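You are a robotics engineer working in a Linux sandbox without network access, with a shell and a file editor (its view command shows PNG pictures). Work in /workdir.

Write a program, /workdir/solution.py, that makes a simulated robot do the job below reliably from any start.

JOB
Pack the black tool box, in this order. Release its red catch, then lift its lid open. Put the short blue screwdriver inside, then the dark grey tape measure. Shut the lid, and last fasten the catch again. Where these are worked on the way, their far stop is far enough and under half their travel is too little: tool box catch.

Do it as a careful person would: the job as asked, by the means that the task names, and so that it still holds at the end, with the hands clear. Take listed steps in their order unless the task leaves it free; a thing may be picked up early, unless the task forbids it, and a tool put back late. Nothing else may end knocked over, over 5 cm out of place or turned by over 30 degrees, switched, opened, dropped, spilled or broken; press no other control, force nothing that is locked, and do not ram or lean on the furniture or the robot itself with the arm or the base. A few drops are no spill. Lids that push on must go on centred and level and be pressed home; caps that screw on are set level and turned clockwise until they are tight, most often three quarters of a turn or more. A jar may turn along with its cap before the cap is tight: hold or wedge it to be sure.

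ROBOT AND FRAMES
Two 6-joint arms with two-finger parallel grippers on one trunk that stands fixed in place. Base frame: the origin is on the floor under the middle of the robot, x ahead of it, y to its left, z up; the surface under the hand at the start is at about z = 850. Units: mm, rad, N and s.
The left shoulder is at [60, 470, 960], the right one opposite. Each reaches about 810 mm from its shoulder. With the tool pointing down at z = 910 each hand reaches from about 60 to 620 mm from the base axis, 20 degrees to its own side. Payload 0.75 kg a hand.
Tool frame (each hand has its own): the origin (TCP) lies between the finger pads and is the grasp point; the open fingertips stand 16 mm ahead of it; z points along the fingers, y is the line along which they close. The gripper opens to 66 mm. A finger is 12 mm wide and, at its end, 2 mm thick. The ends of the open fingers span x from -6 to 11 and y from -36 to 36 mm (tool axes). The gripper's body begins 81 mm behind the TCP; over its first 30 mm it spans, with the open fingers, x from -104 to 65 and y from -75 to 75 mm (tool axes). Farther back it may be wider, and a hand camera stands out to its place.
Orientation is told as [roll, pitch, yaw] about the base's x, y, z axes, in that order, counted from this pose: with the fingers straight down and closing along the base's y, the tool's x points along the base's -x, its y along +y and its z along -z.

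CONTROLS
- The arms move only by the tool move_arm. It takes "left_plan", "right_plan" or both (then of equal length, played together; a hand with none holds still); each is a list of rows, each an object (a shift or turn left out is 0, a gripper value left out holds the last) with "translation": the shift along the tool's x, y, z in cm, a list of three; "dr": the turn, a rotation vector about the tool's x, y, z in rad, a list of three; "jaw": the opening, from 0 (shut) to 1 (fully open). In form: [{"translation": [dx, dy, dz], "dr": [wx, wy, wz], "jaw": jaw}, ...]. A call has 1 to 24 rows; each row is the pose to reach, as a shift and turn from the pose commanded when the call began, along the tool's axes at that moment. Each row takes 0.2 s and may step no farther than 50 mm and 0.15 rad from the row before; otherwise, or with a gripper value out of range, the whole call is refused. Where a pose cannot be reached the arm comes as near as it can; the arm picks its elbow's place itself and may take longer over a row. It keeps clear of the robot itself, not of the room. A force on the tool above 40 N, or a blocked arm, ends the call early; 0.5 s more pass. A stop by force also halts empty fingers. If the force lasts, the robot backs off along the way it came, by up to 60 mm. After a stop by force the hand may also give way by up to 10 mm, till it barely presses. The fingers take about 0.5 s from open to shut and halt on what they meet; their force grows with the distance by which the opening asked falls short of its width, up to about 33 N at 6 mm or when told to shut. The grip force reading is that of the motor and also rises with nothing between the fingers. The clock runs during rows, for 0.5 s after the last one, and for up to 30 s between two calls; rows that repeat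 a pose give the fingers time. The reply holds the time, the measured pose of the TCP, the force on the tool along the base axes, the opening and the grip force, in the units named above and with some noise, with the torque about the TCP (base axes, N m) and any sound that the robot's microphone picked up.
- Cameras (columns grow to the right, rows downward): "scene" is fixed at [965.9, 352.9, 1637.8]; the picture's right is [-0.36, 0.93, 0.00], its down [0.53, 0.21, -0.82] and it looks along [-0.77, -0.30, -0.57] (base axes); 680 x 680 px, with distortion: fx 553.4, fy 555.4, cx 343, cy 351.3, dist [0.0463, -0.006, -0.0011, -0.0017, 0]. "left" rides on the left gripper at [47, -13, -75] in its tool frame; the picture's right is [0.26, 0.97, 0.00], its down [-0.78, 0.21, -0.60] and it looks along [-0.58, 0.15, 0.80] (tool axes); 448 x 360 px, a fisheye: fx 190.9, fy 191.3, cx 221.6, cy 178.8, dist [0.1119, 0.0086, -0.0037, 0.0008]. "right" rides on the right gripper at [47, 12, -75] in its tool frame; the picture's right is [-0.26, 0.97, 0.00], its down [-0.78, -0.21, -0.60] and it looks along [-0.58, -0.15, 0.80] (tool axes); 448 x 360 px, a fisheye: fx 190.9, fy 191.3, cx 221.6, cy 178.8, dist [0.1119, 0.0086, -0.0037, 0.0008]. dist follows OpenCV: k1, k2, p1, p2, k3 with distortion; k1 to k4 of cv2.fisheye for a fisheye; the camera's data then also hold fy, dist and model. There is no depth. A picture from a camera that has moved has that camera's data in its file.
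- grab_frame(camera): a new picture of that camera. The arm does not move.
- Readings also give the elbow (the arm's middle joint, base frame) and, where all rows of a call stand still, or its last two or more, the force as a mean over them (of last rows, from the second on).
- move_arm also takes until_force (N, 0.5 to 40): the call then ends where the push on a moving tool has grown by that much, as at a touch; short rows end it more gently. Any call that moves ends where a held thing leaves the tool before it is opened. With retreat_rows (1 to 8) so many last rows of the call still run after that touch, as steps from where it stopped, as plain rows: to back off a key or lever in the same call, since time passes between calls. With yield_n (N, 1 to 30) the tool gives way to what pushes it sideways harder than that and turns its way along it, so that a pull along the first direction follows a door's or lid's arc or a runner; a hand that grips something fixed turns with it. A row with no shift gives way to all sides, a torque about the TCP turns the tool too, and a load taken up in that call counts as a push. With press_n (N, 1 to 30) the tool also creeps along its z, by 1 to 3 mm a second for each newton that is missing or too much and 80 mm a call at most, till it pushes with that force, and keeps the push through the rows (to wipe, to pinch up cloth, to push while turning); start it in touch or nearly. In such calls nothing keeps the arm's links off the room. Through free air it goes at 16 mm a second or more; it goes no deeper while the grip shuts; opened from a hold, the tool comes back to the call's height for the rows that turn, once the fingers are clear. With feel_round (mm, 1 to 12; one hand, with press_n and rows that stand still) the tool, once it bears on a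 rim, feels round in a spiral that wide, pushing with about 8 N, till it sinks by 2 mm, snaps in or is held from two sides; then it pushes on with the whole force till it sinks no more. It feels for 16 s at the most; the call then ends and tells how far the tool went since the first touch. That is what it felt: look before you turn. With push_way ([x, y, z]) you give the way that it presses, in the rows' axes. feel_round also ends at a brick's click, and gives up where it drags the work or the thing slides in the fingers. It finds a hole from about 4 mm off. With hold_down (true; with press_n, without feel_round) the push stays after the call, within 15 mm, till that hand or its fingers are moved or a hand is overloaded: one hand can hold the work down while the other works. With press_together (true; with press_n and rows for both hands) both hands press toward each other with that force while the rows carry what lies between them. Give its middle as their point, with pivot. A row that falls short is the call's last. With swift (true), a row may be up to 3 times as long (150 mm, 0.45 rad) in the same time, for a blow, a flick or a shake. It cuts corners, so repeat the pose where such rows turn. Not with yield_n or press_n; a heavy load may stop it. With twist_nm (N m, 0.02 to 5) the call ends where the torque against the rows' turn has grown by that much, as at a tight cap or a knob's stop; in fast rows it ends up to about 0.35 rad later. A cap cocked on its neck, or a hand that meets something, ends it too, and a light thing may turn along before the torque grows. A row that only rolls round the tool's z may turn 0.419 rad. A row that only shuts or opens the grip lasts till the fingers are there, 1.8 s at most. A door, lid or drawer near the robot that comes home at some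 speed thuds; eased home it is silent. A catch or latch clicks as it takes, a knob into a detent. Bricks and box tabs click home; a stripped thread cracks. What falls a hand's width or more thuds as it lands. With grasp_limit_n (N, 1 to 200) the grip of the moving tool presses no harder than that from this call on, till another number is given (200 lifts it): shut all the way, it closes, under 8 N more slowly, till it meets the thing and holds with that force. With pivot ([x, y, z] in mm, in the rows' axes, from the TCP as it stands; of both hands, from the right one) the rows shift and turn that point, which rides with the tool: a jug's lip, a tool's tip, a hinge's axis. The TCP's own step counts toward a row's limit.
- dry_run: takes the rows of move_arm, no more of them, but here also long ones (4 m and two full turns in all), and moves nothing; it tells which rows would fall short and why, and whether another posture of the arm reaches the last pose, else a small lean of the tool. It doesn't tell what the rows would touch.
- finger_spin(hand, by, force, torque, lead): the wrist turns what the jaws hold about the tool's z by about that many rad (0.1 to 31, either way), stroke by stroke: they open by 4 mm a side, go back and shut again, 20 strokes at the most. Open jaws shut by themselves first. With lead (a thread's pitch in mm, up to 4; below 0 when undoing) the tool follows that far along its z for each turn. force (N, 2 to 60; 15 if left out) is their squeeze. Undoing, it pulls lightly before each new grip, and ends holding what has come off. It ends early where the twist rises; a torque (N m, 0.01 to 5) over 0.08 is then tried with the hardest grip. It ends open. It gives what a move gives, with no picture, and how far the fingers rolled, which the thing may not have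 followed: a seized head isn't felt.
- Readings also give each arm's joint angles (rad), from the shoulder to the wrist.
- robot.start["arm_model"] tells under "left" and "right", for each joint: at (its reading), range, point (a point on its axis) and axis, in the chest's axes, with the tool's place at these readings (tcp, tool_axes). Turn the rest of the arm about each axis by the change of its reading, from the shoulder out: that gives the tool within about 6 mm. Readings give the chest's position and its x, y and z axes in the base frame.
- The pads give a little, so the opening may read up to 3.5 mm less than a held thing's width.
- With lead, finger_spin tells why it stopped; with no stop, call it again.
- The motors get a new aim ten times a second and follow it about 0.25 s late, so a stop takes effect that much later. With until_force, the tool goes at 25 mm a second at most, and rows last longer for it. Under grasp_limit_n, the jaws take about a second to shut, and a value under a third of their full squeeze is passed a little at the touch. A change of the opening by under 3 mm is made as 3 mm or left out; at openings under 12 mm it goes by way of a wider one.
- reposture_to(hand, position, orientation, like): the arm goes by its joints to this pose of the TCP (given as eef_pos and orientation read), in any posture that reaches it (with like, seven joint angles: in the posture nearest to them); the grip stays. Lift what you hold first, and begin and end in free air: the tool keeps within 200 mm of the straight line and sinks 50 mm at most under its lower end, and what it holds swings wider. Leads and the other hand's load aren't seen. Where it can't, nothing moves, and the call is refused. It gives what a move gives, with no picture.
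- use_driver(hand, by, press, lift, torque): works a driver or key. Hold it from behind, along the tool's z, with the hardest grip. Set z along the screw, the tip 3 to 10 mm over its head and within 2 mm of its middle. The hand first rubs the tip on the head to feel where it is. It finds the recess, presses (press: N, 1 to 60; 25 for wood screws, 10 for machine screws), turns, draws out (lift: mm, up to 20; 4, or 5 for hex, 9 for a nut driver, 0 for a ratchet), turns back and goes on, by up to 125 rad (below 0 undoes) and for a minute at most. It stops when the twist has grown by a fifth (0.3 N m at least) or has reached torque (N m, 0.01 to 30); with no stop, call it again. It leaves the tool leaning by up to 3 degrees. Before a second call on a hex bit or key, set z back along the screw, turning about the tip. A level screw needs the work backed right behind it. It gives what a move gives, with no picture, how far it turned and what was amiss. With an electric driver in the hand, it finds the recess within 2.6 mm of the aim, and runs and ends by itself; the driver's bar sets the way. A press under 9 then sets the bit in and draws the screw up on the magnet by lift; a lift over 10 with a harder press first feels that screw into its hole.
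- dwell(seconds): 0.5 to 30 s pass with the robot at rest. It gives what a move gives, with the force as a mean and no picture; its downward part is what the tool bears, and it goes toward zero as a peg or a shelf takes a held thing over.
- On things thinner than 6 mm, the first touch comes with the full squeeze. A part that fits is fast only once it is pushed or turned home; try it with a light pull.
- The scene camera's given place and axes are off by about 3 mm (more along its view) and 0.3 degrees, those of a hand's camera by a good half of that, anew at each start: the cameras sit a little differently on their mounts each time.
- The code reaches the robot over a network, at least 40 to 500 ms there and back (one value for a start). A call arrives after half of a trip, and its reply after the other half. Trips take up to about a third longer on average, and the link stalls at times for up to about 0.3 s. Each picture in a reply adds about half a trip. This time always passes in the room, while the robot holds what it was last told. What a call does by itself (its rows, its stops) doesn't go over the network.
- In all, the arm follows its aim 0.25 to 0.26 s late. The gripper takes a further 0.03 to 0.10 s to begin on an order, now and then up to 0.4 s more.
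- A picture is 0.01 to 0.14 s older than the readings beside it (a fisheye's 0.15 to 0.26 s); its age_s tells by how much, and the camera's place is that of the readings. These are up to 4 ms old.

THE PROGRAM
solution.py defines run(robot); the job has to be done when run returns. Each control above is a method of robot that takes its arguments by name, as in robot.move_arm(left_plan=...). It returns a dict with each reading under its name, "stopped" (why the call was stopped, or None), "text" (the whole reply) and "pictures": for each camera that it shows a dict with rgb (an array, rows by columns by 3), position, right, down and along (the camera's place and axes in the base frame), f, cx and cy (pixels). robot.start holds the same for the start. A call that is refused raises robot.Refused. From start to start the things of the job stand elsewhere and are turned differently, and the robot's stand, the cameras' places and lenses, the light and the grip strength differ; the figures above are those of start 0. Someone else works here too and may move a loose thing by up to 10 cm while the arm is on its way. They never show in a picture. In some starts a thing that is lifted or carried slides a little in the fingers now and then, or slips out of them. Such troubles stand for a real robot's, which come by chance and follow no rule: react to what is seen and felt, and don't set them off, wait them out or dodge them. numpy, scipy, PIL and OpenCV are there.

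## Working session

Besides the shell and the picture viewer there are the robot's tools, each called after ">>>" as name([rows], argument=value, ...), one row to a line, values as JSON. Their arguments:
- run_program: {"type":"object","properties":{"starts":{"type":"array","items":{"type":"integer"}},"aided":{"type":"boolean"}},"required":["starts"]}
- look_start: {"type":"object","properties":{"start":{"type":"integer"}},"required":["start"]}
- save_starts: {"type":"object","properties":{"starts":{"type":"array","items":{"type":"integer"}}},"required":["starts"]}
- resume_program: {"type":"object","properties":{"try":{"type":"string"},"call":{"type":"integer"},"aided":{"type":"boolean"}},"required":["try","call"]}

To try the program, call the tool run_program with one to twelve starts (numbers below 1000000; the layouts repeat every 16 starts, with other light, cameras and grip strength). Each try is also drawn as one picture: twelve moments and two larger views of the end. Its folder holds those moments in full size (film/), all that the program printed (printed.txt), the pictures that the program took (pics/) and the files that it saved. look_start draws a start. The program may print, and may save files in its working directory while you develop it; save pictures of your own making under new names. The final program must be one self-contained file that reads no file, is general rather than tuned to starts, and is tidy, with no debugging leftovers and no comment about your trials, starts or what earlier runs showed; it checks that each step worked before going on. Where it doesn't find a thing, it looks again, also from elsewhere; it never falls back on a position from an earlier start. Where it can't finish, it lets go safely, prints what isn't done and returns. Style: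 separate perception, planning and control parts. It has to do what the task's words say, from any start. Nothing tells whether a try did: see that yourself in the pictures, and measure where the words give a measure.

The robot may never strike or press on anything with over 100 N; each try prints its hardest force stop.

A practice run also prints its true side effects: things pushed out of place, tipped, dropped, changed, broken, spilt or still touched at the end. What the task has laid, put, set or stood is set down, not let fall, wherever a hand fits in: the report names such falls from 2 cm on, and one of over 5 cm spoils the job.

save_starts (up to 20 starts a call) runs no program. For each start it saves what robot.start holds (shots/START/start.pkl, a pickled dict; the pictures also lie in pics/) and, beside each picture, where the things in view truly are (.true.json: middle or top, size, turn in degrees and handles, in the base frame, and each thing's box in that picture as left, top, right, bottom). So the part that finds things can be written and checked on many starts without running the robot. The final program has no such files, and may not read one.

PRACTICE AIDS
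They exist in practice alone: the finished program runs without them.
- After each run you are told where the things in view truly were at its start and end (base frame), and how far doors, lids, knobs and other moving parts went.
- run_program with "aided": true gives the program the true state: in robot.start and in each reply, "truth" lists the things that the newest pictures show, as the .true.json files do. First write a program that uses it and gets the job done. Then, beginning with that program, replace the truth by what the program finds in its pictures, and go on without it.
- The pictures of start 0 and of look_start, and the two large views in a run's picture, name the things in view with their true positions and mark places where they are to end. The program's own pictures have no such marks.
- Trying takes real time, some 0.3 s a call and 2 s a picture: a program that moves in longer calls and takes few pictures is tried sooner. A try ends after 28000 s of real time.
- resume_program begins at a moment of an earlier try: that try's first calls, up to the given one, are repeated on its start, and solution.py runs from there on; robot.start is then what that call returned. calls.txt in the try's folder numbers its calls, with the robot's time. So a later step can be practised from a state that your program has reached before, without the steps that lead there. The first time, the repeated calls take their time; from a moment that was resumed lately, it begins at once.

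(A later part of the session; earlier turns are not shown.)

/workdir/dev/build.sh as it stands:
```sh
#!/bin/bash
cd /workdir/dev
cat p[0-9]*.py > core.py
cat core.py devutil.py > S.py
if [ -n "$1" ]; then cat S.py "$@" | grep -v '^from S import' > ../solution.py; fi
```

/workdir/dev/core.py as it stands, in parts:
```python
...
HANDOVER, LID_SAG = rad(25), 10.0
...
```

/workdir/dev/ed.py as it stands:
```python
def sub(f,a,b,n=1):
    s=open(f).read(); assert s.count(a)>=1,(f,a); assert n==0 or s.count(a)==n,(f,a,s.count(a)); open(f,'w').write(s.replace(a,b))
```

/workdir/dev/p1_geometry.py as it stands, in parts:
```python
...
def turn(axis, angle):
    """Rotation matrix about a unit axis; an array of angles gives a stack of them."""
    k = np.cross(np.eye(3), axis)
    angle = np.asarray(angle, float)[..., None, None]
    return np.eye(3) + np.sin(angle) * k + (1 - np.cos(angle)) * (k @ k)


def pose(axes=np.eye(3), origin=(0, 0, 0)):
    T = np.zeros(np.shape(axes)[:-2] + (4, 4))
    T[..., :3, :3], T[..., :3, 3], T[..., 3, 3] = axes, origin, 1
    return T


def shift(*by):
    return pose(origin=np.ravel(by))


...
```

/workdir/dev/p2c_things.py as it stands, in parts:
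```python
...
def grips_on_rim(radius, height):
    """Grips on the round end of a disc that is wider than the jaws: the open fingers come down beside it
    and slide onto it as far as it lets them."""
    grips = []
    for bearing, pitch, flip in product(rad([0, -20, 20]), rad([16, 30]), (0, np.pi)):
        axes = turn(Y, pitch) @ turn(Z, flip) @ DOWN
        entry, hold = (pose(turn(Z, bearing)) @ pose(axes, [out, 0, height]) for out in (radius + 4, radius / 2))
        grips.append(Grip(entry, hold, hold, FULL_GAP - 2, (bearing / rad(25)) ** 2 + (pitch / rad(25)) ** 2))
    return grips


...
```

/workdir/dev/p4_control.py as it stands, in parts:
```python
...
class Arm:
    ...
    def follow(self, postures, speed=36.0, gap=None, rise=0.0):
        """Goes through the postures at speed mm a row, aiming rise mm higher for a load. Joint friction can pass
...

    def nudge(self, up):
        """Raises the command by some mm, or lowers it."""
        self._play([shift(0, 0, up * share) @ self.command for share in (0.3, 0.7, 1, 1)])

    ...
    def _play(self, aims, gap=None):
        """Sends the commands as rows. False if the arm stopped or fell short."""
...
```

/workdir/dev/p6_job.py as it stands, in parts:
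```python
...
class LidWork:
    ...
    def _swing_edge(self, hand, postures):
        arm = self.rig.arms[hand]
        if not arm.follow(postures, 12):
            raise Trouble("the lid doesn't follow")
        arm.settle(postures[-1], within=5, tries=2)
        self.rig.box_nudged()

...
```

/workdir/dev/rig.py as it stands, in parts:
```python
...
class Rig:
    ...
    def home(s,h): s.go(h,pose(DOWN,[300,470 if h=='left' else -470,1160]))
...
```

```bash
cd /workdir/dev; mkdir -p ../bak/c15; cp p*.py ../bak/c15/; cat ed.py; python - <<'E'
from ed import sub
sub('p2c_things.py','''        entry, hold = (pose(turn(Z, bearing)) @ pose(axes, [out, 0, height]) for out in (radius + 4, radius / 2))''',
'''        entry, hold = (pose(turn(Z, bearing)) @ pose(axes, [out * radius, 0, height]) @ shift(-2, 0, 0)
                       for out in (1.14, 0.67))''')
E
./build.sh dbg.py drop.py; cat ds.py tl.py
```

```text
def sub(f,a,b,n=1):
    s=open(f).read(); assert s.count(a)>=1,(f,a); assert n==0 or s.count(a)==n,(f,a,s.count(a)); open(f,'w').write(s.replace(a,b))
from S import *
# compact story of the stowing in a run
d=sys.argv[1]; L=pickle.load(open(f'/workdir/runs/{d}/log.pkl','rb')); calls=iter(L['calls']); item=None; r=None; on=False; n=0
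lo,hi=(int(sys.argv[2]),int(sys.argv[3])) if len(sys.argv)>2 else (0,9999)
def where():
    t=r['truth']; x=thing(t,item)
    if not x: return '?'
    try: b=truth_box(t); LOG['b']=b
    except Exception: b=LOG['b']
    B=pose(turn(Z,b[3]),b[:3]); p=place(inverse(B),x.get('handles',[x['centre']])[0])
    return f"{p.round().astype(int).tolist()} yaw{(x['yaw']-deg(b[3])+180)%360-180:.0f} tilt{x['tilt']} box{b[:2].round().astype(int).tolist()}"
for l in open(f'/workdir/runs/{d}/notes.txt'):
    l=l.rstrip()
    if l.startswith('  c'):
        r=next(calls)[2]; n=int(l.split()[0][1:])
        if on and r['stopped'] and lo<=n<=hi: print('    STOP',n,r['stopped'][:75])
    if l.startswith('> stow'): item='stubby screwdriver' if 'screw' in l else 'tape measure'; on=True
    if not on or not lo<=n<=hi: continue
    if l.startswith('> FORCED'): print(n,'DROP')
    elif l.startswith('  grip'): print(n,' ',l.strip()[:75],where())
    elif l.startswith(('> _drag','> RESULT','> _release')): print(n,' ',l[2:24],where(),'gap',r['left_finger_gap'],r['right_finger_gap'])
from S import *
import re
def timeline(d,thr=3.5):
    L=pickle.load(open(glob.glob(f'/workdir/runs/{d}/log.pkl')[0],'rb'))
    calls=iter(L['calls']); step=''; last=None; print('==',d)
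    for l in open(f'/workdir/runs/{d}/notes.txt'):
        l=l.rstrip()
        if l.startswith('>'): step=l[2:]
        elif l.startswith('  view'): view=l.split()[1]
        elif l.startswith('  FIT'):
            m=re.match(r'  FIT \[([\d.]+), ([\d.]+), ([\d.]+)\]',l)
            if not m or float(m[1])<0.7 or float(m[3])>4: print('   ',step,'view',view,l)
        elif re.match(r'  c\d',l):
            r=next(calls)[2]; t=r.get('truth'); msg=''
            if t and thing(t,'tool box catch') and thing(t,'tool box lid'):
                b=truth_box(t)
                if last is not None:
                    dd=b-last; dd[3]=deg((dd[3]+np.pi)%(2*np.pi)-np.pi)
                    if np.hypot(dd[0],dd[1])+2*abs(dd[3])>thr: msg=f'BOX {dd[0]:.0f},{dd[1]:.0f},{dd[3]:.1f}'
                last=b
            if r['stopped']: msg+=' STOP'
            if 'OOR' in l: msg+=' OOR'
            if "['" in l: msg+=' '+l[l.index("['"):l.index("']")][-40:]
            w=l.split()
            if msg: print('   ',step,w[0],w[2],w[3],msg,'lid',w[-1])
if __name__=='__main__':
    for d in sys.argv[1:]:
        for p in sorted(glob.glob('/workdir/runs/'+d)): timeline(p.split('/')[-1])
```

>>> run_program(starts=[57,34,56,52], aided=true)

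```text
start 57: the program ran to its end; ended at 684 s after 302 calls; force stops 0; side effects: stubby screwdriver was dropped, not set down; tape measure was dropped, not set down; stubby screwdriver was let fall 14 cm into its place; tape measure was let fall 14 cm into its place; picture: runs/017_start57/film.png
truly, at the start (base frame, mm): tool box catch middle [317.0, 31.0, 961.0], turned to 0.0 degrees (shut 0.0, open 70.0); tool box lid middle [427.0, 13.0, 996.0], turned to -0.0 degrees (shut 0.0, open 105.0); stubby screwdriver middle [454.0, 289.0, 866.0], turned 57.0 degrees; tool box middle [431.0, 13.0, 912.0], turned -5.0 degrees; tape measure middle [435.0, -296.0, 883.0], turned 152.0 degrees
truly, at the end (base frame, mm): tool box catch middle [322.0, 42.0, 938.0], turned to 70.0 degrees (shut 0.0, open 70.0); tool box lid middle [587.0, -2.0, 1063.0], turned to 105.0 degrees (shut 0.0, open 105.0); stubby screwdriver middle [420.0, 111.0, 862.0], turned -111.0 degrees; tool box middle [435.0, 10.0, 912.0], turned -4.0 degrees; tape measure middle [428.0, -91.0, 869.0], turned -114.0 degrees
truly, parts that move: tool box catch turns from 0 (shut) to 70 (open) degrees: 0 at the start, 0 to 70 on the way, 70 at the end; tool box lid turns from 0 (shut) to 105 (open) degrees: -0 at the start, -0 to 105 on the way, 105 at the end; bronze bush of cover one slides from 0 (shut) to 14 (open) mm: 0 at the start, 0 to 0 on the way, 0 at the end; bronze bush of cover two slides from 0 (shut) to 14 (open) mm: 0 at the start, 0 to 0 on the way, 0 at the end; press lever turns from 0 (shut) to 95 (open) degrees: -0 at the start, -0 to -0 on the way, -0 at the end; left bench drawer slides from 0 (shut) to 380 (open) mm: 0 at the start, 0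 to 0 on the way, 0 at the end; press ram slides from 0 (shut) to 42 (open) mm: -0 at the start, -0 to -0 on the way, -0 at the end; right bench drawer slides from 0 (shut) to 380 (open) mm: 0 at the start, 0 to 0 on the way, 0 at the end
RESULT scre 0 ok 62
RESULT scre 1 ok 60
RESULT scre 2 ok 191
RESULT tape 0 ok 138
RESULT tape 1 ok 75
The tape measure slipped into the box and couldn't be set down anew.
RESULT tape 2 LEFT 68
The tool box is packed and fastened.

start 34: the program ran to its end; ended at 511 s after 218 calls; force stops 3, the hardest at 49 N; side effects: tape measure was dropped, not set down; tape measure was let fall 15 cm into its place; picture: runs/017_start34/film.png
truly, at the start (base frame, mm): tool box catch middle [314.0, -25.0, 961.0], turned to 0.0 degrees (shut 0.0, open 70.0); tool box lid middle [422.0, -52.0, 996.0], turned to -0.0 degrees (shut 0.0, open 105.0); stubby screwdriver middle [461.0, 382.0, 866.0], turned -55.0 degrees; tool box middle [426.0, -53.0, 912.0], turned -9.0 degrees; tape measure middle [328.0, -389.0, 883.0], turned 99.0 degrees
truly, at the end (base frame, mm): tool box catch middle [317.0, -41.0, 938.0], turned to 70.0 degrees (shut 0.0, open 70.0); tool box lid middle [578.0, -100.0, 1063.0], turned to 105.0 degrees (shut 0.0, open 105.0); stubby screwdriver middle [376.0, -147.0, 862.0], turned 139.0 degrees; tool box middle [427.0, -79.0, 912.0], turned -8.0 degrees; tape measure middle [420.0, -92.0, 869.0], turned -21.0 degrees
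truly, parts that move: tool box catch turns from 0 (shut) to 70 (open) degrees: 0 at the start, 0 to 70 on the way, 70 at the end; tool box lid turns from 0 (shut) to 105 (open) degrees: -0 at the start, -0 to 105 on the way, 105 at the end; right bench drawer slides from 0 (shut) to 380 (open) mm: 0 at the start, 0 to 0 on the way, 0 at the end; bronze bush of cover one slides from 0 (shut) to 14 (open) mm: 0 at the start, 0 to 0 on the way, 0 at the end; bronze bush of cover two slides from 0 (shut) to 14 (open) mm: 0 at the start, 0 to 0 on the way, 0 at the end; left bench drawer slides from 0 (shut) to 380 (open) mm: 0 at the start, 0 to 0 on the way, 0 at the end; press ram slides from 0 (shut) to 42 (open) mm: -0 at the start, -0 to -0 on the way, -0 at the end; heater switch turns from 0 (shut) to 90 (open) degrees: 0 at the start, 0 to 0 on the way, 0 at the end
RESULT scre 0 ok 66
RESULT scre 1 ok 182
RESULT scre 2 ok 94
The tape measure slipped into the box and couldn't be set down anew.
RESULT tape 0 LEFT 58
The tool box is packed and fastened.

start 56: the program ran to its end; ended at 378 s after 171 calls; force stops 0; side effects: stubby screwdriver was dropped, not set down; stubby screwdriver was let fall 15 cm into its place; picture: runs/017_start56/film.png
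truly, at the start (base frame, mm): tool box catch middle [272.0, 30.0, 961.0], turned to 0.0 degrees (shut 0.0, open 70.0); tool box lid middle [382.0, 14.0, 996.0], turned to -0.0 degrees (shut 0.0, open 105.0); stubby screwdriver middle [394.0, 333.0, 866.0], turned -31.0 degrees; tool box middle [386.0, 14.0, 912.0], turned -4.0 degrees; tape measure middle [280.0, -238.0, 883.0], turned 179.0 degrees; bronze bush of cover one middle [570.0, 363.0, 884.0], slid to 0.0 (shut 0.0, open 14.0); bearing cover middle [570.0, 363.0, 865.0], turned -90.0 degrees; press ram middle [720.0, 500.0, 1074.0], slid to -0.0 (shut 0.0, open 42.0); press lever middle [741.0, 441.0, 1227.0], turned to -0.0 degrees (shut 0.0, open 95.0)
truly, at the end (base frame, mm): tool box catch middle [274.0, 45.0, 938.0], turned to 70.0 degrees (shut 0.0, open 70.0); tool box lid middle [539.0, 4.0, 1063.0], turned to 105.0 degrees (shut 0.0, open 105.0); stubby screwdriver middle [398.0, 76.0, 869.0], turned -46.0 degrees; tool box middle [387.0, 14.0, 912.0], turned -4.0 degrees; tape measure middle [391.0, -94.0, 869.0], turned -175.0 degrees; bronze bush of cover one middle [570.0, 363.0, 884.0], slid to 0.0 (shut 0.0, open 14.0); bearing cover middle [570.0, 363.0, 865.0], turned -90.0 degrees
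truly, parts that move: tool box catch turns from 0 (shut) to 70 (open) degrees: 0 at the start, 0 to 70 on the way, 70 at the end; tool box lid turns from 0 (shut) to 105 (open) degrees: -0 at the start, -0 to 105 on the way, 105 at the end; bronze bush of cover one slides from 0 (shut) to 14 (open) mm: 0 at the start, 0 to 0 on the way, 0 at the end; press ram slides from 0 (shut) to 42 (open) mm: -0 at the start, -0 to -0 on the way, -0 at the end; press lever turns from 0 (shut) to 95 (open) degrees: -0 at the start, -0 to -0 on the way, -0 at the end; bronze bush of cover two slides from 0 (shut) to 14 (open) mm: 0 at the start, 0 to 0 on the way, 0 at the end; left bench drawer slides from 0 (shut) to 380 (open) mm: 0 at the start, 0 to 0 on the way, 0 at the end; right bench drawer slides from 0 (shut) to 380 (open) mm: 0 at the start, 0 to 0 on the way, 0 at the end
RESULT scre 0 ok 64
RESULT scre 1 ok 76
RESULT scre 2 ok 73
The tape measure slipped into the box and couldn't be set down anew.
RESULT tape 0 LEFT 61
The tool box is packed and fastened.

start 52: the program ran to its end; ended at 526 s after 256 calls; force stops 0; side effects: tape measure was dropped, not set down; tape measure was let fall 14 cm into its place; picture: runs/017_start52/film.png
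truly, at the start (base frame, mm): tool box catch middle [189.0, -41.0, 961.0], turned to 0.0 degrees (shut 0.0, open 70.0); tool box lid middle [300.0, -50.0, 996.0], turned to -0.0 degrees (shut 0.0, open 105.0); stubby screwdriver middle [363.0, 256.0, 866.0], turned -100.0 degrees; tool box middle [304.0, -50.0, 912.0], turned 0.0 degrees; tape measure middle [330.0, -351.0, 883.0], turned 109.0 degrees; grease tin middle [510.0, -100.0, 869.0], turned -90.0 degrees; bronze bush of cover one middle [500.0, 270.0, 884.0], slid to 0.0 (shut 0.0, open 14.0); press ram middle [720.0, 450.0, 1074.0], slid to -0.0 (shut 0.0, open 42.0); bearing cover middle [500.0, 270.0, 865.0], turned -90.0 degrees; ball bearing middle [500.0, 20.0, 859.0], turned -90.0 degrees; press lever middle [741.0, 390.0, 1227.0], turned to -0.0 degrees (shut 0.0, open 95.0)
truly, at the end (base frame, mm): tool box catch middle [192.0, -32.0, 938.0], turned to 70.0 degrees (shut 0.0, open 70.0); tool box lid middle [460.0, -57.0, 1063.0], turned to 105.0 degrees (shut 0.0, open 105.0); stubby screwdriver middle [334.0, -20.0, 867.0], turned -62.0 degrees; tool box middle [307.0, -56.0, 912.0], turned 0.0 degrees; tape measure middle [319.0, -141.0, 886.0], turned -30.0 degrees; bronze bush of cover one middle [500.0, 270.0, 884.0], slid to 0.0 (shut 0.0, open 14.0); press ram middle [720.0, 450.0, 1074.0], slid to -0.0 (shut 0.0, open 42.0); bearing cover middle [500.0, 270.0, 865.0], turned -90.0 degrees
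truly, parts that move: tool box catch turns from 0 (shut) to 70 (open) degrees: 0 at the start, 0 to 70 on the way, 70 at the end; tool box lid turns from 0 (shut) to 105 (open) degrees: -0 at the start, -0 to 105 on the way, 105 at the end; bronze bush of cover one slides from 0 (shut) to 14 (open) mm: 0 at the start, 0 to 0 on the way, 0 at the end; press ram slides from 0 (shut) to 42 (open) mm: -0 at the start, -0 to -0 on the way, -0 at the end; press lever turns from 0 (shut) to 95 (open) degrees: -0 at the start, -0 to -0 on the way, -0 at the end; bronze bush of cover two slides from 0 (shut) to 14 (open) mm: 0 at the start, 0 to 0 on the way, 0 at the end; left bench drawer slides from 0 (shut) to 380 (open) mm: 0 at the start, 0 to 0 on the way, 0 at the end; right bench drawer slides from 0 (shut) to 380 (open) mm: 0 at the start, 0 to 0 on the way, 0 at the end
RESULT scre 0 ok 57
RESULT scre 1 ok 74
RESULT scre 2 ok 61
RESULT tape 0 ok 58
RESULT tape 1 ok 77
RESULT tape 2 ok 79
The tool box is packed and fastened.
```

```bash
cd /workdir/dev; for r in 017_start57 017_start34 017_start56; do echo == $r; python ds.py $r | tail -n 14; done
```

```text
== 017_start57
236   RESULT ok [-14, 132, 37] yaw-51 tilt101 box[431, 10] gap 66.0 45.9
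248   grip ('right', 32.0, [[0.0, 0.0, -1.0], [0.0, 0.0, 52.0]]) [-14, 132, 37] yaw-51 tilt101 box[431, 10]
257 DROP
258   grip ('right', 32.0, [[-0.0, 0.0, -1.0], [0.0, 0.0, 52.0]]) [29, 105, 37] yaw-45 tilt101 box[431, 10]
271   _release [27, 87, 42] yaw0 tilt101 box[431, 10] gap 66.0 31.6
273   RESULT ok [28, 88, 37] yaw3 tilt101 box[431, 10] gap 66.0 45.6
277   grip ('right', 32.0, [[0.0, 0.0, -1.0], [0.0, 0.0, 42.0]]) [28, 88, 37] yaw3 tilt101 box[431, 10]
279   grip ('right', 32.0, [[-0.0, 0.0, -1.0], [0.0, 0.0, 42.0]]) [28, 88, 37] yaw3 tilt101 box[431, 10]
291 DROP
294   grip None [10, 152, 19] yaw71 tilt90 box[431, 10]
294   _drag tape measure [10, 152, 19] yaw71 tilt90 box[431, 10] gap 66.0 54.1
302   grip None [-5, 101, 19] yaw71 tilt90 box[431, 10]
302   _drag tape measure [-5, 101, 19] yaw71 tilt90 box[431, 10] gap 66.0 33.0
302   RESULT LEFT [-5, 101, 19] yaw71 tilt90 box[431, 10] gap 66.0 33.0
== 017_start34
157   RESULT ok [27, 51, 20] yaw170 tilt100 box[423, -79] gap 66.1 66.1
162   grip ('right', 33.0, [[-0.34, 0.0, -0.94], [1.13, -0.0, 19.61]]) [27, 51, 20] yaw170 tilt100 box[423, -79]
168   grip ('right', 33.0, [[-0.34, 0.2, -0.92], [3.14, -1.79, 24.94]]) [27, 51, 20] yaw170 tilt100 box[423, -79]
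180 DROP
183   grip ('right', 53.0, [[0.17, 0.49, -0.85], [2.21, -10.74, 35.11]]) [28, 175, 19] yaw-22 tilt154 box[423, -79]
193   _release [8, 92, 25] yaw-8 tilt166 box[423, -79] gap 66.1 52.4
195   RESULT ok [9, 89, 19] yaw-6 tilt166 box[423, -79] gap 66.1 66.1
197   grip ('right', 32.0, [[0.26, 0.0, -0.97], [0.0, 0.0, 42.0]]) [52, 320, 33] yaw-73 tilt1 box[423, -79]
206 DROP
209   grip None [48, 19, 19] yaw167 tilt90 box[423, -79]
209   _drag tape measure [48, 19, 19] yaw167 tilt90 box[423, -79] gap 66.1 53.6
218   grip None [1, 14, 19] yaw167 tilt90 box[423, -79]
218   _drag tape measure [1, 14, 19] yaw167 tilt90 box[423, -79] gap 66.1 33.1
218   RESULT LEFT [1, 14, 19] yaw167 tilt90 box[423, -79] gap 66.1 33.1
== 017_start56
110   _release [-11, -82, 19] yaw95 tilt154 box[383, 15] gap 32.5 56.0
112   RESULT ok [-11, -82, 19] yaw95 tilt154 box[383, 15] gap 46.5 56.0
118   grip ('left', 33.0, [[0.0, 0.0, -1.0], [-0.0, 0.0, 17.5]]) [-11, -82, 19] yaw95 tilt154 box[383, 15]
129 DROP
130   grip ('left', 33.0, [[0.0, 0.21, -0.98], [-0.0, -1.35, 22.87]]) [-19, -101, 19] yaw103 tilt0 box[383, 15]
143   _release [6, -82, 21] yaw139 tilt11 box[383, 15] gap 35.7 56.0
145   RESULT ok [8, -80, 19] yaw138 tilt0 box[383, 15] gap 46.7 56.0
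148   grip ('right', 32.0, [[-0.0, -0.21, -0.98], [0.0, 0.0, 52.0]]) [86, 259, 33] yaw3 tilt1 box[383, 15]
157 DROP
160   grip None [-55, 155, 19] yaw9 tilt90 box[383, 14]
160   _drag tape measure [-55, 155, 19] yaw9 tilt90 box[383, 14] gap 46.7 54.1
171   grip None [-16, 107, 19] yaw9 tilt90 box[383, 14]
171   _drag tape measure [-16, 107, 19] yaw9 tilt90 box[383, 14] gap 46.7 33.1
171   RESULT LEFT [-16, 107, 19] yaw9 tilt90 box[383, 14] gap 46.7 33.1
```

```bash
cd /workdir/dev; ./build.sh dbg.py
```

```text
(no output)
```

>>> run_program(starts=[43,38,42], aided=true)

```text
start 43: the program ran to its end; ended at 252 s after 113 calls; force stops 0; side effects: none; picture: runs/018_start43/film.png
truly, at the start (base frame, mm): tool box catch middle [373.0, -41.0, 961.0], turned to 0.0 degrees (shut 0.0, open 70.0); tool box lid middle [484.0, -50.0, 996.0], turned to -0.0 degrees (shut 0.0, open 105.0); stubby screwdriver middle [459.0, 262.0, 866.0], turned -23.0 degrees; tool box middle [488.0, -50.0, 912.0], turned 0.0 degrees; tape measure middle [536.0, -304.0, 883.0], turned -4.0 degrees
truly, at the end (base frame, mm): tool box catch middle [374.0, -44.0, 961.0], turned to 0.0 degrees (shut 0.0, open 70.0); tool box lid middle [484.0, -53.0, 996.0], turned to -0.0 degrees (shut 0.0, open 105.0); tool box middle [489.0, -53.0, 912.0], turned 0.0 degrees
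truly, parts that move: tool box catch turns from 0 (shut) to 70 (open) degrees: 0 at the start, 0 to 70 on the way, 0 at the end; tool box lid turns from 0 (shut) to 105 (open) degrees: -0 at the start, -0 to 105 on the way, -0 at the end; right bench drawer slides from 0 (shut) to 380 (open) mm: 0 at the start, 0 to 0 on the way, 0 at the end; bronze bush of cover one slides from 0 (shut) to 14 (open) mm: 0 at the start, 0 to 0 on the way, 0 at the end; left bench drawer slides from 0 (shut) to 380 (open) mm: 0 at the start, 0 to 0 on the way, 0 at the end; bronze bush of cover two slides from 0 (shut) to 14 (open) mm: 0 at the start, 0 to 0 on the way, 0 at the end; heater switch turns from 0 (shut) to 90 (open) degrees: 0 at the start, 0 to 0 on the way, 0 at the end; parts scale tare button slides from 0 (shut) to 2 (open) mm: -0 at the start, -0 to -0 on the way, -0 at the end
The tool box is packed and fastened.

start 38: the program ran to its end; ended at 283 s after 118 calls; force stops 0; side effects: none; picture: runs/018_start38/film.png
truly, at the start (base frame, mm): tool box catch middle [309.0, -25.0, 961.0], turned to 0.0 degrees (shut 0.0, open 70.0); tool box lid middle [420.0, -34.0, 996.0], turned to -0.0 degrees (shut 0.0, open 105.0); stubby screwdriver middle [428.0, 357.0, 866.0], turned 111.0 degrees; tool box middle [424.0, -34.0, 912.0], turned 0.0 degrees; tape measure middle [458.0, -289.0, 883.0], turned -124.0 degrees
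truly, at the end (base frame, mm): tool box catch middle [314.0, -28.0, 961.0], turned to 0.0 degrees (shut 0.0, open 70.0); tool box lid middle [425.0, -35.0, 996.0], turned to -0.0 degrees (shut 0.0, open 105.0); tool box middle [429.0, -35.0, 912.0], turned 1.0 degrees
truly, parts that move: tool box catch turns from 0 (shut) to 70 (open) degrees: 0 at the start, 0 to 70 on the way, 0 at the end; tool box lid turns from 0 (shut) to 105 (open) degrees: -0 at the start, -0 to 105 on the way, -0 at the end; bronze bush of cover one slides from 0 (shut) to 14 (open) mm: 0 at the start, 0 to 0 on the way, 0 at the end; bronze bush of cover two slides from 0 (shut) to 14 (open) mm: 0 at the start, 0 to 0 on the way, 0 at the end; heater switch turns from 0 (shut) to 90 (open) degrees: 0 at the start, 0 to 0 on the way, 0 at the end; right bench drawer slides from 0 (shut) to 380 (open) mm: 0 at the start, 0 to 0 on the way, 0 at the end; left bench drawer slides from 0 (shut) to 380 (open) mm: 0 at the start, 0 to 0 on the way, 0 at the end; parts scale tare button slides from 0 (shut) to 2 (open) mm: -0 at the start, -0 to -0 on the way, -0 at the end
The tool box is packed and fastened.

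start 42: the program ran to its end; ended at 291 s after 122 calls; force stops 0; side effects: none; picture: runs/018_start42/film.png
truly, at the start (base frame, mm): tool box catch middle [200.0, 59.0, 961.0], turned to 0.0 degrees (shut 0.0, open 70.0); tool box lid middle [311.0, 50.0, 996.0], turned to -0.0 degrees (shut 0.0, open 105.0); stubby screwdriver middle [326.0, 305.0, 866.0], turned -32.0 degrees; tool box middle [315.0, 50.0, 912.0], turned 0.0 degrees; tape measure middle [396.0, -291.0, 883.0], turned 147.0 degrees; ball bearing middle [511.0, 120.0, 859.0], turned -90.0 degrees; bronze bush of cover one middle [511.0, 370.0, 884.0], slid to 0.0 (shut 0.0, open 14.0); ball bearing middle [541.0, 230.0, 859.0], turned -90.0 degrees; bearing cover middle [511.0, 370.0, 865.0], turned -90.0 degrees
truly, at the end (base frame, mm): tool box catch middle [201.0, 53.0, 961.0], turned to 0.0 degrees (shut 0.0, open 70.0); tool box lid middle [311.0, 45.0, 996.0], turned to -0.0 degrees (shut 0.0, open 105.0); tool box middle [316.0, 45.0, 912.0], turned 1.0 degrees; bearing cover middle [511.0, 370.0, 865.0], turned -90.0 degrees
truly, parts that move: tool box catch turns from 0 (shut) to 70 (open) degrees: 0 at the start, 0 to 70 on the way, 0 at the end; tool box lid turns from 0 (shut) to 105 (open) degrees: -0 at the start, -0 to 105 on the way, -0 at the end; bronze bush of cover one slides from 0 (shut) to 14 (open) mm: 0 at the start, 0 to 0 on the way, 0 at the end; press ram slides from 0 (shut) to 42 (open) mm: -0 at the start, -0 to -0 on the way, -0 at the end; press lever turns from 0 (shut) to 95 (open) degrees: -0 at the start, -0 to -0 on the way, -0 at the end; bronze bush of cover two slides from 0 (shut) to 14 (open) mm: 0 at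 the start, 0 to 0 on the way, 0 at the end; left bench drawer slides from 0 (shut) to 380 (open) mm: 0 at the start, 0 to 0 on the way, 0 at the end; right bench drawer slides from 0 (shut) to 380 (open) mm: 0 at the start, 0 to 0 on the way, 0 at the end
The tool box is packed and fastened.
```

```bash
cd /workdir/dev; for r in 018_start43 018_start38 018_start42; do echo == $r; python ds.py $r | tail -n 14; done; python tl.py '018*'
```

```text
== 018_start43
42   grip ('left', 33.0, [[0.34, 0.0, -0.94], [-1.13, 0.0, 19.61]]) [50, -322, 16] yaw157 tilt0 box[485, -50]
55   _release [-12, -84, 20] yaw105 tilt3 box[485, -50] gap 33.7 39.6
60   grip ('right', 32.0, [[0.0, 0.21, -0.98], [0.0, 0.0, 52.0]]) [-51, 254, 33] yaw176 tilt1 box[485, -50]
73   _release [8, 89, 39] yaw-135 tilt7 box[485, -50] gap 46.6 32.9
== 018_start38
48   grip ('left', 33.0, [[-0.34, 0.0, -0.94], [1.13, -0.0, 19.61]]) [-14, -365, 16] yaw-69 tilt0 box[424, -32]
59   _release [-11, -89, 21] yaw-75 tilt2 box[424, -32] gap 33.9 39.6
64   grip ('right', 32.0, [[-0.26, 0.0, -0.97], [0.0, 0.0, 42.0]]) [-34, 257, 33] yaw56 tilt0 box[424, -32]
78   _release [-10, 85, 36] yaw44 tilt0 box[424, -32] gap 46.8 31.8
== 018_start42
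50   grip ('left', 33.0, [[0.34, -0.2, -0.92], [-2.39, 1.37, 22.93]]) [8, -269, 16] yaw148 tilt0 box[312, 50]
54   grip ('left', 33.0, [[0.0, -0.21, -0.98], [-0.0, 1.35, 22.87]]) [-57, -285, 16] yaw161 tilt0 box[312, 50]
67   _release [4, -91, 20] yaw135 tilt12 box[312, 50] gap 33.3 56.1
72   grip ('right', 32.0, [[-0.0, 0.0, -1.0], [0.0, 0.0, 42.0]]) [-84, 341, 33] yaw-33 tilt1 box[312, 50]
84   _release [7, 95, 37] yaw-46 tilt1 box[312, 50] gap 47.4 31.5
== 018_start38
    _take_handle right 25 c34 r rows4 BOX 4,1,0.3 lid -0.0
    _lower_handle right c97 r rows17  ['heard: thud lid -0.0
    _push c112 l rows2 BOX 0,-3,0.6 lid -0.0
== 018_start42
    _lower_handle left c103 l rows14  ['heard: thud lid -0.0
    _push c116 l rows2 BOX 0,-3,0.6 lid -0.0
== 018_start43
    _lower_handle right c93 r rows19  ['heard: thud lid -0.0
```

```bash
cd /workdir/runs; grep -A8 '> _lower_handle' 018_start38/notes.txt 018_start42/notes.txt 018_start43/notes.txt | cut -c1-200; grep -B6 '> _lower_handle' 018_start38/notes.txt | cut -c1-200; grep -l thud 012*/notes.txt | wc -l; ls -d 012* | wc -l
```

```text
018_start38/notes.txt:> _lower_handle right 
018_start38/notes.txt-  c97 move_arm r rows17 t238 pos[426.0, -50.0, 1037.0] F[15.0, 11.0, -0.0] gap11.7 g23.8 stop=None  ['heard: thud'] 70.0 -0.0
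018_start38/notes.txt-  c98 move_arm r rows4 t239 pos[426.0, -50.0, 1036.0] F[15.0, 13.0, 6.0] gap11.7 g24.0 stop=None   70.0 -0.0
018_start38/notes.txt-  c99 move_arm r rows4 t241 pos[425.0, -49.0, 1037.0] F[10.0, 8.0, 2.0] gap39.6 g0.1 stop=None   70.0 -0.0
018_start38/notes.txt-  c100 move_arm r rows8 t244 pos[416.0, -92.0, 1086.0] F[13.0, 11.0, 2.0] gap39.6 g0.0 stop=None   70.0 -0.0
018_start38/notes.txt-> _confirm right 
018_start38/notes.txt-  view 25 right
018_start38/notes.txt-  FIT [0.8, 51.06, 1.44] [0.0, 68.3] err [6.8, -7.6, -0.5]
018_start38/notes.txt-> _measure
--
018_start42/notes.txt:> _lower_handle left 
018_start42/notes.txt-  c103 move_arm l rows14 t246 pos[310.0, 65.0, 1033.0] F[14.0, -18.0, -1.0] gap8.7 g33.3 stop=None  ['heard: thud'] 70.0 -0.0
018_start42/notes.txt-  c104 move_arm l rows4 t247 pos[310.0, 65.0, 1033.0] F[13.0, -16.0, 4.0] gap8.7 g32.4 stop=None   70.0 -0.0
018_start42/notes.txt-  c105 move_arm l rows4 t249 pos[309.0, 66.0, 1032.0] F[8.0, -10.0, 2.0] gap39.9 g0.1 stop=None   70.0 -0.0
018_start42/notes.txt-  c106 move_arm l rows8 t252 pos[297.0, 100.0, 1087.0] F[1.0, -2.0, -7.0] gap39.9 g0.0 stop=None   70.0 -0.0
018_start42/notes.txt-> _confirm left 
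018_start42/notes.txt-  view 28 left
018_start42/notes.txt-  FIT [0.78, 40.93, 0.37] [0.0, 71.3] err [-6.8, 4.0, -0.3]
018_start42/notes.txt-> _measure
--
018_start43/notes.txt:> _lower_handle right 
018_start43/notes.txt-  c93 move_arm r rows19 t211 pos[481.0, -64.0, 1031.0] F[18.0, 15.0, 1.0] gap11.1 g27.6 stop=None  ['heard: thud'] 70.0 -0.0
018_start43/notes.txt-  c94 move_arm r rows4 t212 pos[481.0, -64.0, 1031.0] F[18.0, 15.0, 3.0] gap11.1 g27.4 stop=None   70.0 -0.0
018_start43/notes.txt-  c95 move_arm r rows4 t214 pos[480.0, -64.0, 1029.0] F[12.0, 11.0, 1.0] gap40.0 g0.0 stop=None   70.0 -0.0
018_start43/notes.txt-  c96 move_arm r rows8 t216 pos[463.0, -110.0, 1073.0] F[15.0, 12.0, 2.0] gap40.0 g0.1 stop=None   70.0 -0.0
018_start43/notes.txt-> _confirm right 
018_start43/notes.txt-  view 24 right
018_start43/notes.txt-  FIT [0.79, 52.8, 0.58] [-0.0, 69.8] err [-7.2, -0.4, -0.9]
018_start43/notes.txt-> _measure
  c92 move_arm r rows4 t227 pos[459.0, -50.0, 1075.0] F[-14.0, -13.0, -1.0] gap11.7 g23.4 stop=None   70.0 23.4
  c93 move_arm r rows4 t228 pos[461.0, -50.0, 1076.0] F[-21.0, -17.0, -13.0] gap11.7 g23.9 stop=None   70.0 24.3
> _slip_out left
  c94 move_arm l rows5 t230 pos[412.0, 164.0, 1056.0] F[3.0, -1.0, 5.0] gap55.8 g0.0 stop=None   70.0 24.5
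  c95 move_arm l rows2 t231 pos[409.0, 165.0, 1053.0] F[3.0, -1.0, 5.0] gap55.8 g0.0 stop=None   70.0 24.6
  c96 move_arm l rows8 t234 pos[430.0, 231.0, 1042.0] F[-15.0, 1.0, 3.0] gap55.8 g0.1 stop=None   70.0 24.8
> _lower_handle right 
5
6
```

```bash
cd /workdir/dev; python - <<'E'
from ed import sub
sub('p6_job.py','''        arm = self.rig.arms[hand]
        arm.follow(postures, 4, rise=LID_SAG / 2)
        arm.nudge(-LID_SAG)
''','''        """Eases the lid home."""
        arm = self.rig.arms[hand]
        arm.follow(postures[:-1], 4, rise=LID_SAG / 2)
        arm.follow(postures[-1:], 1, rise=LID_SAG / 2)
        arm.nudge(-LID_SAG, rows=10)
''')
sub('p4_control.py','''    def nudge(self, up):
        """Raises the command by some mm, or lowers it."""
        self._play([shift(0, 0, up * share) @ self.command for share in (0.3, 0.7, 1, 1)])''',
'''    def nudge(self, up, rows=3):
        """Raises the command by some mm, or lowers it."""
        self._play([shift(0, 0, up * share) @ self.command for share in (*np.linspace(0, 1, rows + 1)[1:], 1)])''')
E
./build.sh dbg.py
```

```text
(no output)
```

>>> run_program(starts=[64,65,66,67,68,69], aided=true)

```text
start 64: the program ran to its end; ended at 319 s after 140 calls; force stops 0; side effects: none; picture: runs/019_start64/film.png
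truly, at the start (base frame, mm): tool box catch middle [455.0, -68.0, 961.0], turned to 0.0 degrees (shut 0.0, open 70.0); tool box lid middle [346.0, -89.0, 996.0], turned to -0.0 degrees (shut 0.0, open 105.0); stubby screwdriver middle [274.0, 339.0, 866.0], turned 138.0 degrees; tool box middle [342.0, -90.0, 912.0], turned -165.0 degrees; tape measure middle [317.0, -409.0, 883.0], turned -82.0 degrees; press ram middle [720.0, 500.0, 1074.0], slid to -0.0 (shut 0.0, open 42.0); grease tin middle [580.0, -116.0, 869.0], turned -90.0 degrees; press lever middle [741.0, 440.0, 1227.0], turned to -0.0 degrees (shut 0.0, open 95.0)
truly, at the end (base frame, mm): tool box catch middle [452.0, -73.0, 961.0], turned to 0.0 degrees (shut 0.0, open 70.0); tool box lid middle [343.0, -92.0, 996.0], turned to -0.0 degrees (shut 0.0, open 105.0); tool box middle [339.0, -93.0, 912.0], turned -165.0 degrees
truly, parts that move: tool box catch turns from 0 (shut) to 70 (open) degrees: 0 at the start, 0 to 70 on the way, 0 at the end; tool box lid turns from 0 (shut) to 105 (open) degrees: -0 at the start, -0 to 105 on the way, -0 at the end; press ram slides from 0 (shut) to 42 (open) mm: -0 at the start, -0 to -0 on the way, -0 at the end; press lever turns from 0 (shut) to 95 (open) degrees: -0 at the start, -0 to -0 on the way, -0 at the end; bronze bush of cover one slides from 0 (shut) to 14 (open) mm: 0 at the start, 0 to 0 on the way, 0 at the end; heater switch turns from 0 (shut) to 90 (open) degrees: 0 at the start, 0 to 0 on the way, 0 at the end; right bench drawer slides from 0 (shut) to 380 (open) mm: 0 at the start, 0 to 0 on the way, 0 at the end; parts scale tare button slides from 0 (shut) to 2 (open) mm: -0 at the start, -0 to -0 on the way, -0 at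 the end
The tool box is packed and fastened.

start 65: the program ran to its end; ended at 312 s after 120 calls; force stops 0; side effects: none; picture: runs/019_start65/film.png
truly, at the start (base frame, mm): tool box catch middle [221.0, -52.0, 961.0], turned to 0.0 degrees (shut 0.0, open 70.0); tool box lid middle [332.0, -52.0, 996.0], turned to -0.0 degrees (shut 0.0, open 105.0); stubby screwdriver middle [260.0, 259.0, 866.0], turned -156.0 degrees; tool box middle [336.0, -52.0, 912.0], turned 4.0 degrees; tape measure middle [320.0, -331.0, 883.0], turned 33.0 degrees; press ram middle [720.0, 500.0, 1074.0], slid to -0.0 (shut 0.0, open 42.0); press lever middle [741.0, 441.0, 1227.0], turned to -0.0 degrees (shut 0.0, open 95.0)
truly, at the end (base frame, mm): tool box catch middle [221.0, -56.0, 961.0], turned to 0.0 degrees (shut 0.0, open 70.0); tool box lid middle [332.0, -56.0, 996.0], turned to -0.0 degrees (shut 0.0, open 105.0); tool box middle [336.0, -55.0, 912.0], turned 5.0 degrees
truly, parts that move: tool box catch turns from 0 (shut) to 70 (open) degrees: 0 at the start, 0 to 70 on the way, 0 at the end; tool box lid turns from 0 (shut) to 105 (open) degrees: -0 at the start, -0 to 105 on the way, -0 at the end; press ram slides from 0 (shut) to 42 (open) mm: -0 at the start, -0 to -0 on the way, -0 at the end; press lever turns from 0 (shut) to 95 (open) degrees: -0 at the start, -0 to -0 on the way, -0 at the end; bronze bush of cover one slides from 0 (shut) to 14 (open) mm: 0 at the start, 0 to 0 on the way, 0 at the end; right bench drawer slides from 0 (shut) to 380 (open) mm: 0 at the start, 0 to 0 on the way, 0 at the end; left bench drawer slides from 0 (shut) to 380 (open) mm: 0 at the start, 0 to 0 on the way, 0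 at the end; parts scale tare button slides from 0 (shut) to 2 (open) mm: -0 at the start, -0 to -0 on the way, -0 at the end
The tool box is packed and fastened.

start 66: the program ran to its end; ended at 305 s after 117 calls; force stops 0; side effects: none; picture: runs/019_start66/film.png
truly, at the start (base frame, mm): tool box catch middle [314.0, -25.0, 961.0], turned to 0.0 degrees (shut 0.0, open 70.0); tool box lid middle [422.0, -52.0, 996.0], turned to -0.0 degrees (shut 0.0, open 105.0); stubby screwdriver middle [461.0, 382.0, 866.0], turned -55.0 degrees; tool box middle [426.0, -53.0, 912.0], turned -9.0 degrees; tape measure middle [328.0, -389.0, 883.0], turned 99.0 degrees
truly, at the end (base frame, mm): tool box catch middle [315.0, -24.0, 961.0], turned to 0.0 degrees (shut 0.0, open 70.0); tool box lid middle [423.0, -51.0, 996.0], turned to -0.0 degrees (shut 0.0, open 105.0); tool box middle [427.0, -52.0, 912.0], turned -9.0 degrees
truly, parts that move: tool box catch turns from 0 (shut) to 70 (open) degrees: 0 at the start, 0 to 70 on the way, 0 at the end; tool box lid turns from 0 (shut) to 105 (open) degrees: -0 at the start, -0 to 105 on the way, -0 at the end; right bench drawer slides from 0 (shut) to 380 (open) mm: 0 at the start, 0 to 0 on the way, 0 at the end; left bench drawer slides from 0 (shut) to 380 (open) mm: 0 at the start, 0 to 0 on the way, 0 at the end; bronze bush of cover one slides from 0 (shut) to 14 (open) mm: 0 at the start, 0 to 0 on the way, 0 at the end; parts scale tare button slides from 0 (shut) to 2 (open) mm: -0 at the start, -0 to -0 on the way, -0 at the end; heater switch turns from 0 (shut) to 90 (open) degrees: 0 at the start, 0 to 0 on the way, 0 at the end; bronze bush of cover two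 slides from 0 (shut) to 14 (open) mm: 0 at the start, 0 to 0 on the way, 0 at the end
The tool box is packed and fastened.

start 67: the program ran to its end; ended at 264 s after 120 calls; force stops 0; side effects: none; picture: runs/019_start67/film.png
truly, at the start (base frame, mm): tool box catch middle [258.0, 22.0, 961.0], turned to 0.0 degrees (shut 0.0, open 70.0); tool box lid middle [368.0, 6.0, 996.0], turned to -0.0 degrees (shut 0.0, open 105.0); stubby screwdriver middle [368.0, 417.0, 866.0], turned 153.0 degrees; tool box middle [372.0, 6.0, 912.0], turned -4.0 degrees; tape measure middle [406.0, -397.0, 883.0], turned 77.0 degrees
truly, at the end (base frame, mm): tool box catch middle [258.0, 19.0, 961.0], turned to 0.0 degrees (shut 0.0, open 70.0); tool box lid middle [368.0, 3.0, 996.0], turned to -0.0 degrees (shut 0.0, open 105.0); tool box middle [372.0, 3.0, 912.0], turned -3.0 degrees
truly, parts that move: tool box catch turns from 0 (shut) to 70 (open) degrees: 0 at the start, 0 to 70 on the way, 0 at the end; tool box lid turns from 0 (shut) to 105 (open) degrees: -0 at the start, -0 to 105 on the way, -0 at the end; bronze bush of cover one slides from 0 (shut) to 14 (open) mm: 0 at the start, 0 to 0 on the way, 0 at the end; left bench drawer slides from 0 (shut) to 380 (open) mm: 0 at the start, 0 to 0 on the way, 0 at the end; press ram slides from 0 (shut) to 42 (open) mm: -0 at the start, -0 to -0 on the way, -0 at the end; press lever turns from 0 (shut) to 95 (open) degrees: -0 at the start, -0 to -0 on the way, -0 at the end; right bench drawer slides from 0 (shut) to 380 (open) mm: 0 at the start, 0 to 0 on the way, 0 at the end; heater switch turns from 0 (shut) to 90 (open) degrees: 0 at the start, 0 to 0 on the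 way, 0 at the end
The tool box is packed and fastened.

start 68: the program ran to its end; ended at 282 s after 123 calls; force stops 0; side effects: none; picture: runs/019_start68/film.png
truly, at the start (base frame, mm): tool box catch middle [189.0, -41.0, 961.0], turned to 0.0 degrees (shut 0.0, open 70.0); tool box lid middle [300.0, -50.0, 996.0], turned to -0.0 degrees (shut 0.0, open 105.0); stubby screwdriver middle [363.0, 256.0, 866.0], turned -100.0 degrees; tool box middle [304.0, -50.0, 912.0], turned 0.0 degrees; tape measure middle [330.0, -351.0, 883.0], turned 109.0 degrees; grease tin middle [510.0, -100.0, 869.0], turned -90.0 degrees; bronze bush of cover one middle [500.0, 270.0, 884.0], slid to 0.0 (shut 0.0, open 14.0); bearing cover middle [500.0, 270.0, 865.0], turned -90.0 degrees; press ram middle [720.0, 450.0, 1074.0], slid to -0.0 (shut 0.0, open 42.0); ball bearing middle [500.0, 20.0, 859.0], turned -90.0 degrees; press lever middle [741.0, 391.0, 1227.0], turned to -0.0 degrees (shut 0.0, open 95.0)
truly, at the end (base frame, mm): tool box catch middle [191.0, -48.0, 961.0], turned to 0.0 degrees (shut 0.0, open 70.0); tool box lid middle [302.0, -56.0, 996.0], turned to -0.0 degrees (shut 0.0, open 105.0); tool box middle [306.0, -56.0, 912.0], turned 1.0 degrees; bronze bush of cover one middle [500.0, 270.0, 884.0], slid to 0.0 (shut 0.0, open 14.0); press ram middle [720.0, 450.0, 1074.0], slid to -0.0 (shut 0.0, open 42.0); bearing cover middle [500.0, 270.0, 865.0], turned -90.0 degrees
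truly, parts that move: tool box catch turns from 0 (shut) to 70 (open) degrees: 0 at the start, 0 to 70 on the way, 0 at the end; tool box lid turns from 0 (shut) to 105 (open) degrees: -0 at the start, -0 to 105 on the way, -0 at the end; bronze bush of cover one slides from 0 (shut) to 14 (open) mm: 0 at the start, 0 to 0 on the way, 0 at the end; press ram slides from 0 (shut) to 42 (open) mm: -0 at the start, -0 to -0 on the way, -0 at the end; press lever turns from 0 (shut) to 95 (open) degrees: -0 at the start, -0 to -0 on the way, -0 at the end; bronze bush of cover two slides from 0 (shut) to 14 (open) mm: 0 at the start, 0 to 0 on the way, 0 at the end; right bench drawer slides from 0 (shut) to 380 (open) mm: 0 at the start, 0 to 0 on the way, 0 at the end; left bench drawer slides from 0 (shut) to 380 (open) mm: 0 at the start, 0 to 0 on the way, 0 at the end
The tool box is packed and fastened.

start 69: the program ran to its end; ended at 297 s after 120 calls; force stops 0; side effects: none; picture: runs/019_start69/film.png
truly, at the start (base frame, mm): tool box catch middle [250.0, -44.0, 961.0], turned to 0.0 degrees (shut 0.0, open 70.0); tool box lid middle [361.0, -55.0, 996.0], turned to -0.0 degrees (shut 0.0, open 105.0); stubby screwdriver middle [348.0, 251.0, 866.0], turned 80.0 degrees; tool box middle [365.0, -55.0, 912.0], turned -1.0 degrees; tape measure middle [324.0, -483.0, 883.0], turned -117.0 degrees; press ram middle [720.0, 450.0, 1074.0], slid to -0.0 (shut 0.0, open 42.0); press lever middle [741.0, 390.0, 1227.0], turned to -0.0 degrees (shut 0.0, open 95.0); grease tin middle [580.0, -144.0, 869.0], turned -90.0 degrees
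truly, at the end (base frame, mm): tool box catch middle [249.0, -48.0, 961.0], turned to 0.0 degrees (shut 0.0, open 70.0); tool box lid middle [359.0, -59.0, 996.0], turned to -0.0 degrees (shut 0.0, open 105.0); tool box middle [364.0, -59.0, 912.0], turned -1.0 degrees
truly, parts that move: tool box catch turns from 0 (shut) to 70 (open) degrees: 0 at the start, 0 to 70 on the way, 0 at the end; tool box lid turns from 0 (shut) to 105 (open) degrees: -0 at the start, -0 to 105 on the way, -0 at the end; press ram slides from 0 (shut) to 42 (open) mm: -0 at the start, -0 to -0 on the way, -0 at the end; press lever turns from 0 (shut) to 95 (open) degrees: -0 at the start, -0 to -0 on the way, -0 at the end; heater switch turns from 0 (shut) to 90 (open) degrees: 0 at the start, 0 to 0 on the way, 0 at the end; left bench drawer slides from 0 (shut) to 380 (open) mm: 0 at the start, 0 to 0 on the way, 0 at the end; bronze bush of cover one slides from 0 (shut) to 14 (open) mm: 0 at the start, 0 to 0 on the way, 0 at the end; bronze bush of cover two slides from 0 (shut) to 14 (open) mm: 0 at the start, 0 to 0 on the way, 0 at the end
The tool box is packed and fastened.
```

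```bash
cd /workdir/dev; python tl.py '019*'; for r in ../runs/019*; do echo $r; python ds.py $(basename $r) | cut -c1-150; done
```

```text
== 019_start64
    _take_edge right 105 view 17   FIT [0.94, 64.73, 4.3] [26.7, 70.0] err [1.4, -7.4, -0.0]
== 019_start65
== 019_start66
    _confirm left 105 view 10   FIT [0.91, 77.29, 4.15] [105.0, 70.0] err [6.9, 7.5, 1.1]
    _put view 14   FIT [1.0, 49.13, 5.37] [105.0, 70.0] err [6.8, 5.9, 1.7]
    _take_edge left 28 view 21   FIT [0.94, 77.68, 4.23] [105.0, 70.0] err [4.6, 4.9, 1.4]
== 019_start67
    _lower_handle right c102 r rows14  ['heard: thud lid -0.0
== 019_start68
    _take_handle right c99 r rows4 BOX -6,-2,-0.6 lid 28.1
    _lower_handle right c102 r rows11 BOX 5,2,0.0 lid 10.1
    _push c118 l rows2 BOX 0,-5,0.6 lid -0.0
== 019_start69
../runs/019_start64
66   grip ('left', 33.0, [[-0.0, 0.0, -1.0], [0.0, -0.0, 17.5]]) [56, 412, 16] yaw123 tilt0 box[342, -92]
77   _release [-14, 88, 23] yaw135 tilt7 box[342, -92] gap 32.2 55.9
82   grip ('right', 32.0, [[0.0, 0.0, -1.0], [0.0, 0.0, 52.0]]) [-104, -301, 33] yaw-97 tilt1 box[342, -92]
97   _release [28, -145, 37] yaw-90 tilt1 box[342, -92] gap 47.4 31.8
../runs/019_start65
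49   grip ('left', 33.0, [[0.0, 0.0, -1.0], [-0.0, 0.0, 17.5]]) [25, -323, 16] yaw20 tilt0 box[333, -52]
61   _release [-10, -87, 19] yaw47 tilt1 box[333, -52] gap 33.1 39.6
66   grip ('right', 32.0, [[0.0, 0.0, -1.0], [0.0, 0.0, 52.0]]) [33, 278, 33] yaw-151 tilt1 box[333, -52]
77   _release [10, 89, 38] yaw-134 tilt2 box[333, -52] gap 47.1 31.5
../runs/019_start66
41   grip ('left', 33.0, [[-0.34, 0.0, -0.94], [1.13, -0.0, 19.61]]) [52, -452, 16] yaw135 tilt0 box[422, -52]
54   _release [-19, -88, 19] yaw19 tilt1 box[423, -52] gap 34.8 39.6
59   grip ('right', 32.0, [[0.0, 0.0, -1.0], [0.0, 0.0, 42.0]]) [37, 348, 33] yaw-71 tilt1 box[423, -52]
71   _release [3, 85, 38] yaw1 tilt0 box[423, -52] gap 46.8 31.6
../runs/019_start67
47   grip ('left', 33.0, [[-0.0, 0.0, -1.0], [0.0, -0.0, 17.5]]) [5, -398, 16] yaw-23 tilt0 box[369, 7]
61   _release [-7, -90, 19] yaw-90 tilt1 box[369, 7] gap 33.3 39.7
66   grip ('right', 32.0, [[0.0, 0.0, -1.0], [0.0, 0.0, 42.0]]) [-65, 401, 33] yaw-99 tilt1 box[369, 7]
78   _release [15, 89, 38] yaw-2 tilt1 box[369, 7] gap 47.2 31.8
../runs/019_start68
50   grip ('left', 33.0, [[0.0, 0.0, -1.0], [-0.0, 0.0, 17.5]]) [-67, -332, 16] yaw80 tilt0 box[300, -50]
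61   _release [-7, -86, 19] yaw45 tilt1 box[300, -50] gap 32.8 40.1
66   grip ('right', 32.0, [[0.0, 0.0, -1.0], [0.0, 0.0, 42.0]]) [-30, 301, 33] yaw-71 tilt1 box[300, -50]
78   _release [6, 91, 38] yaw0 tilt1 box[300, -50] gap 46.6 31.5
../runs/019_start69
49   grip ('left', 33.0, [[-0.34, 0.0, -0.94], [1.13, -0.0, 19.61]]) [24, -280, 16] yaw-99 tilt0 box[360, -55]
61   _release [-10, -90, 23] yaw-77 tilt2 box[360, -55] gap 33.6 39.6
66   grip ('right', 32.0, [[-0.0, 0.0, -1.0], [0.0, 0.0, 42.0]]) [26, 428, 33] yaw64 tilt1 box[360, -55]
78   _release [6, 87, 37] yaw-180 tilt1 box[360, -55] gap 46.5 31.5
```

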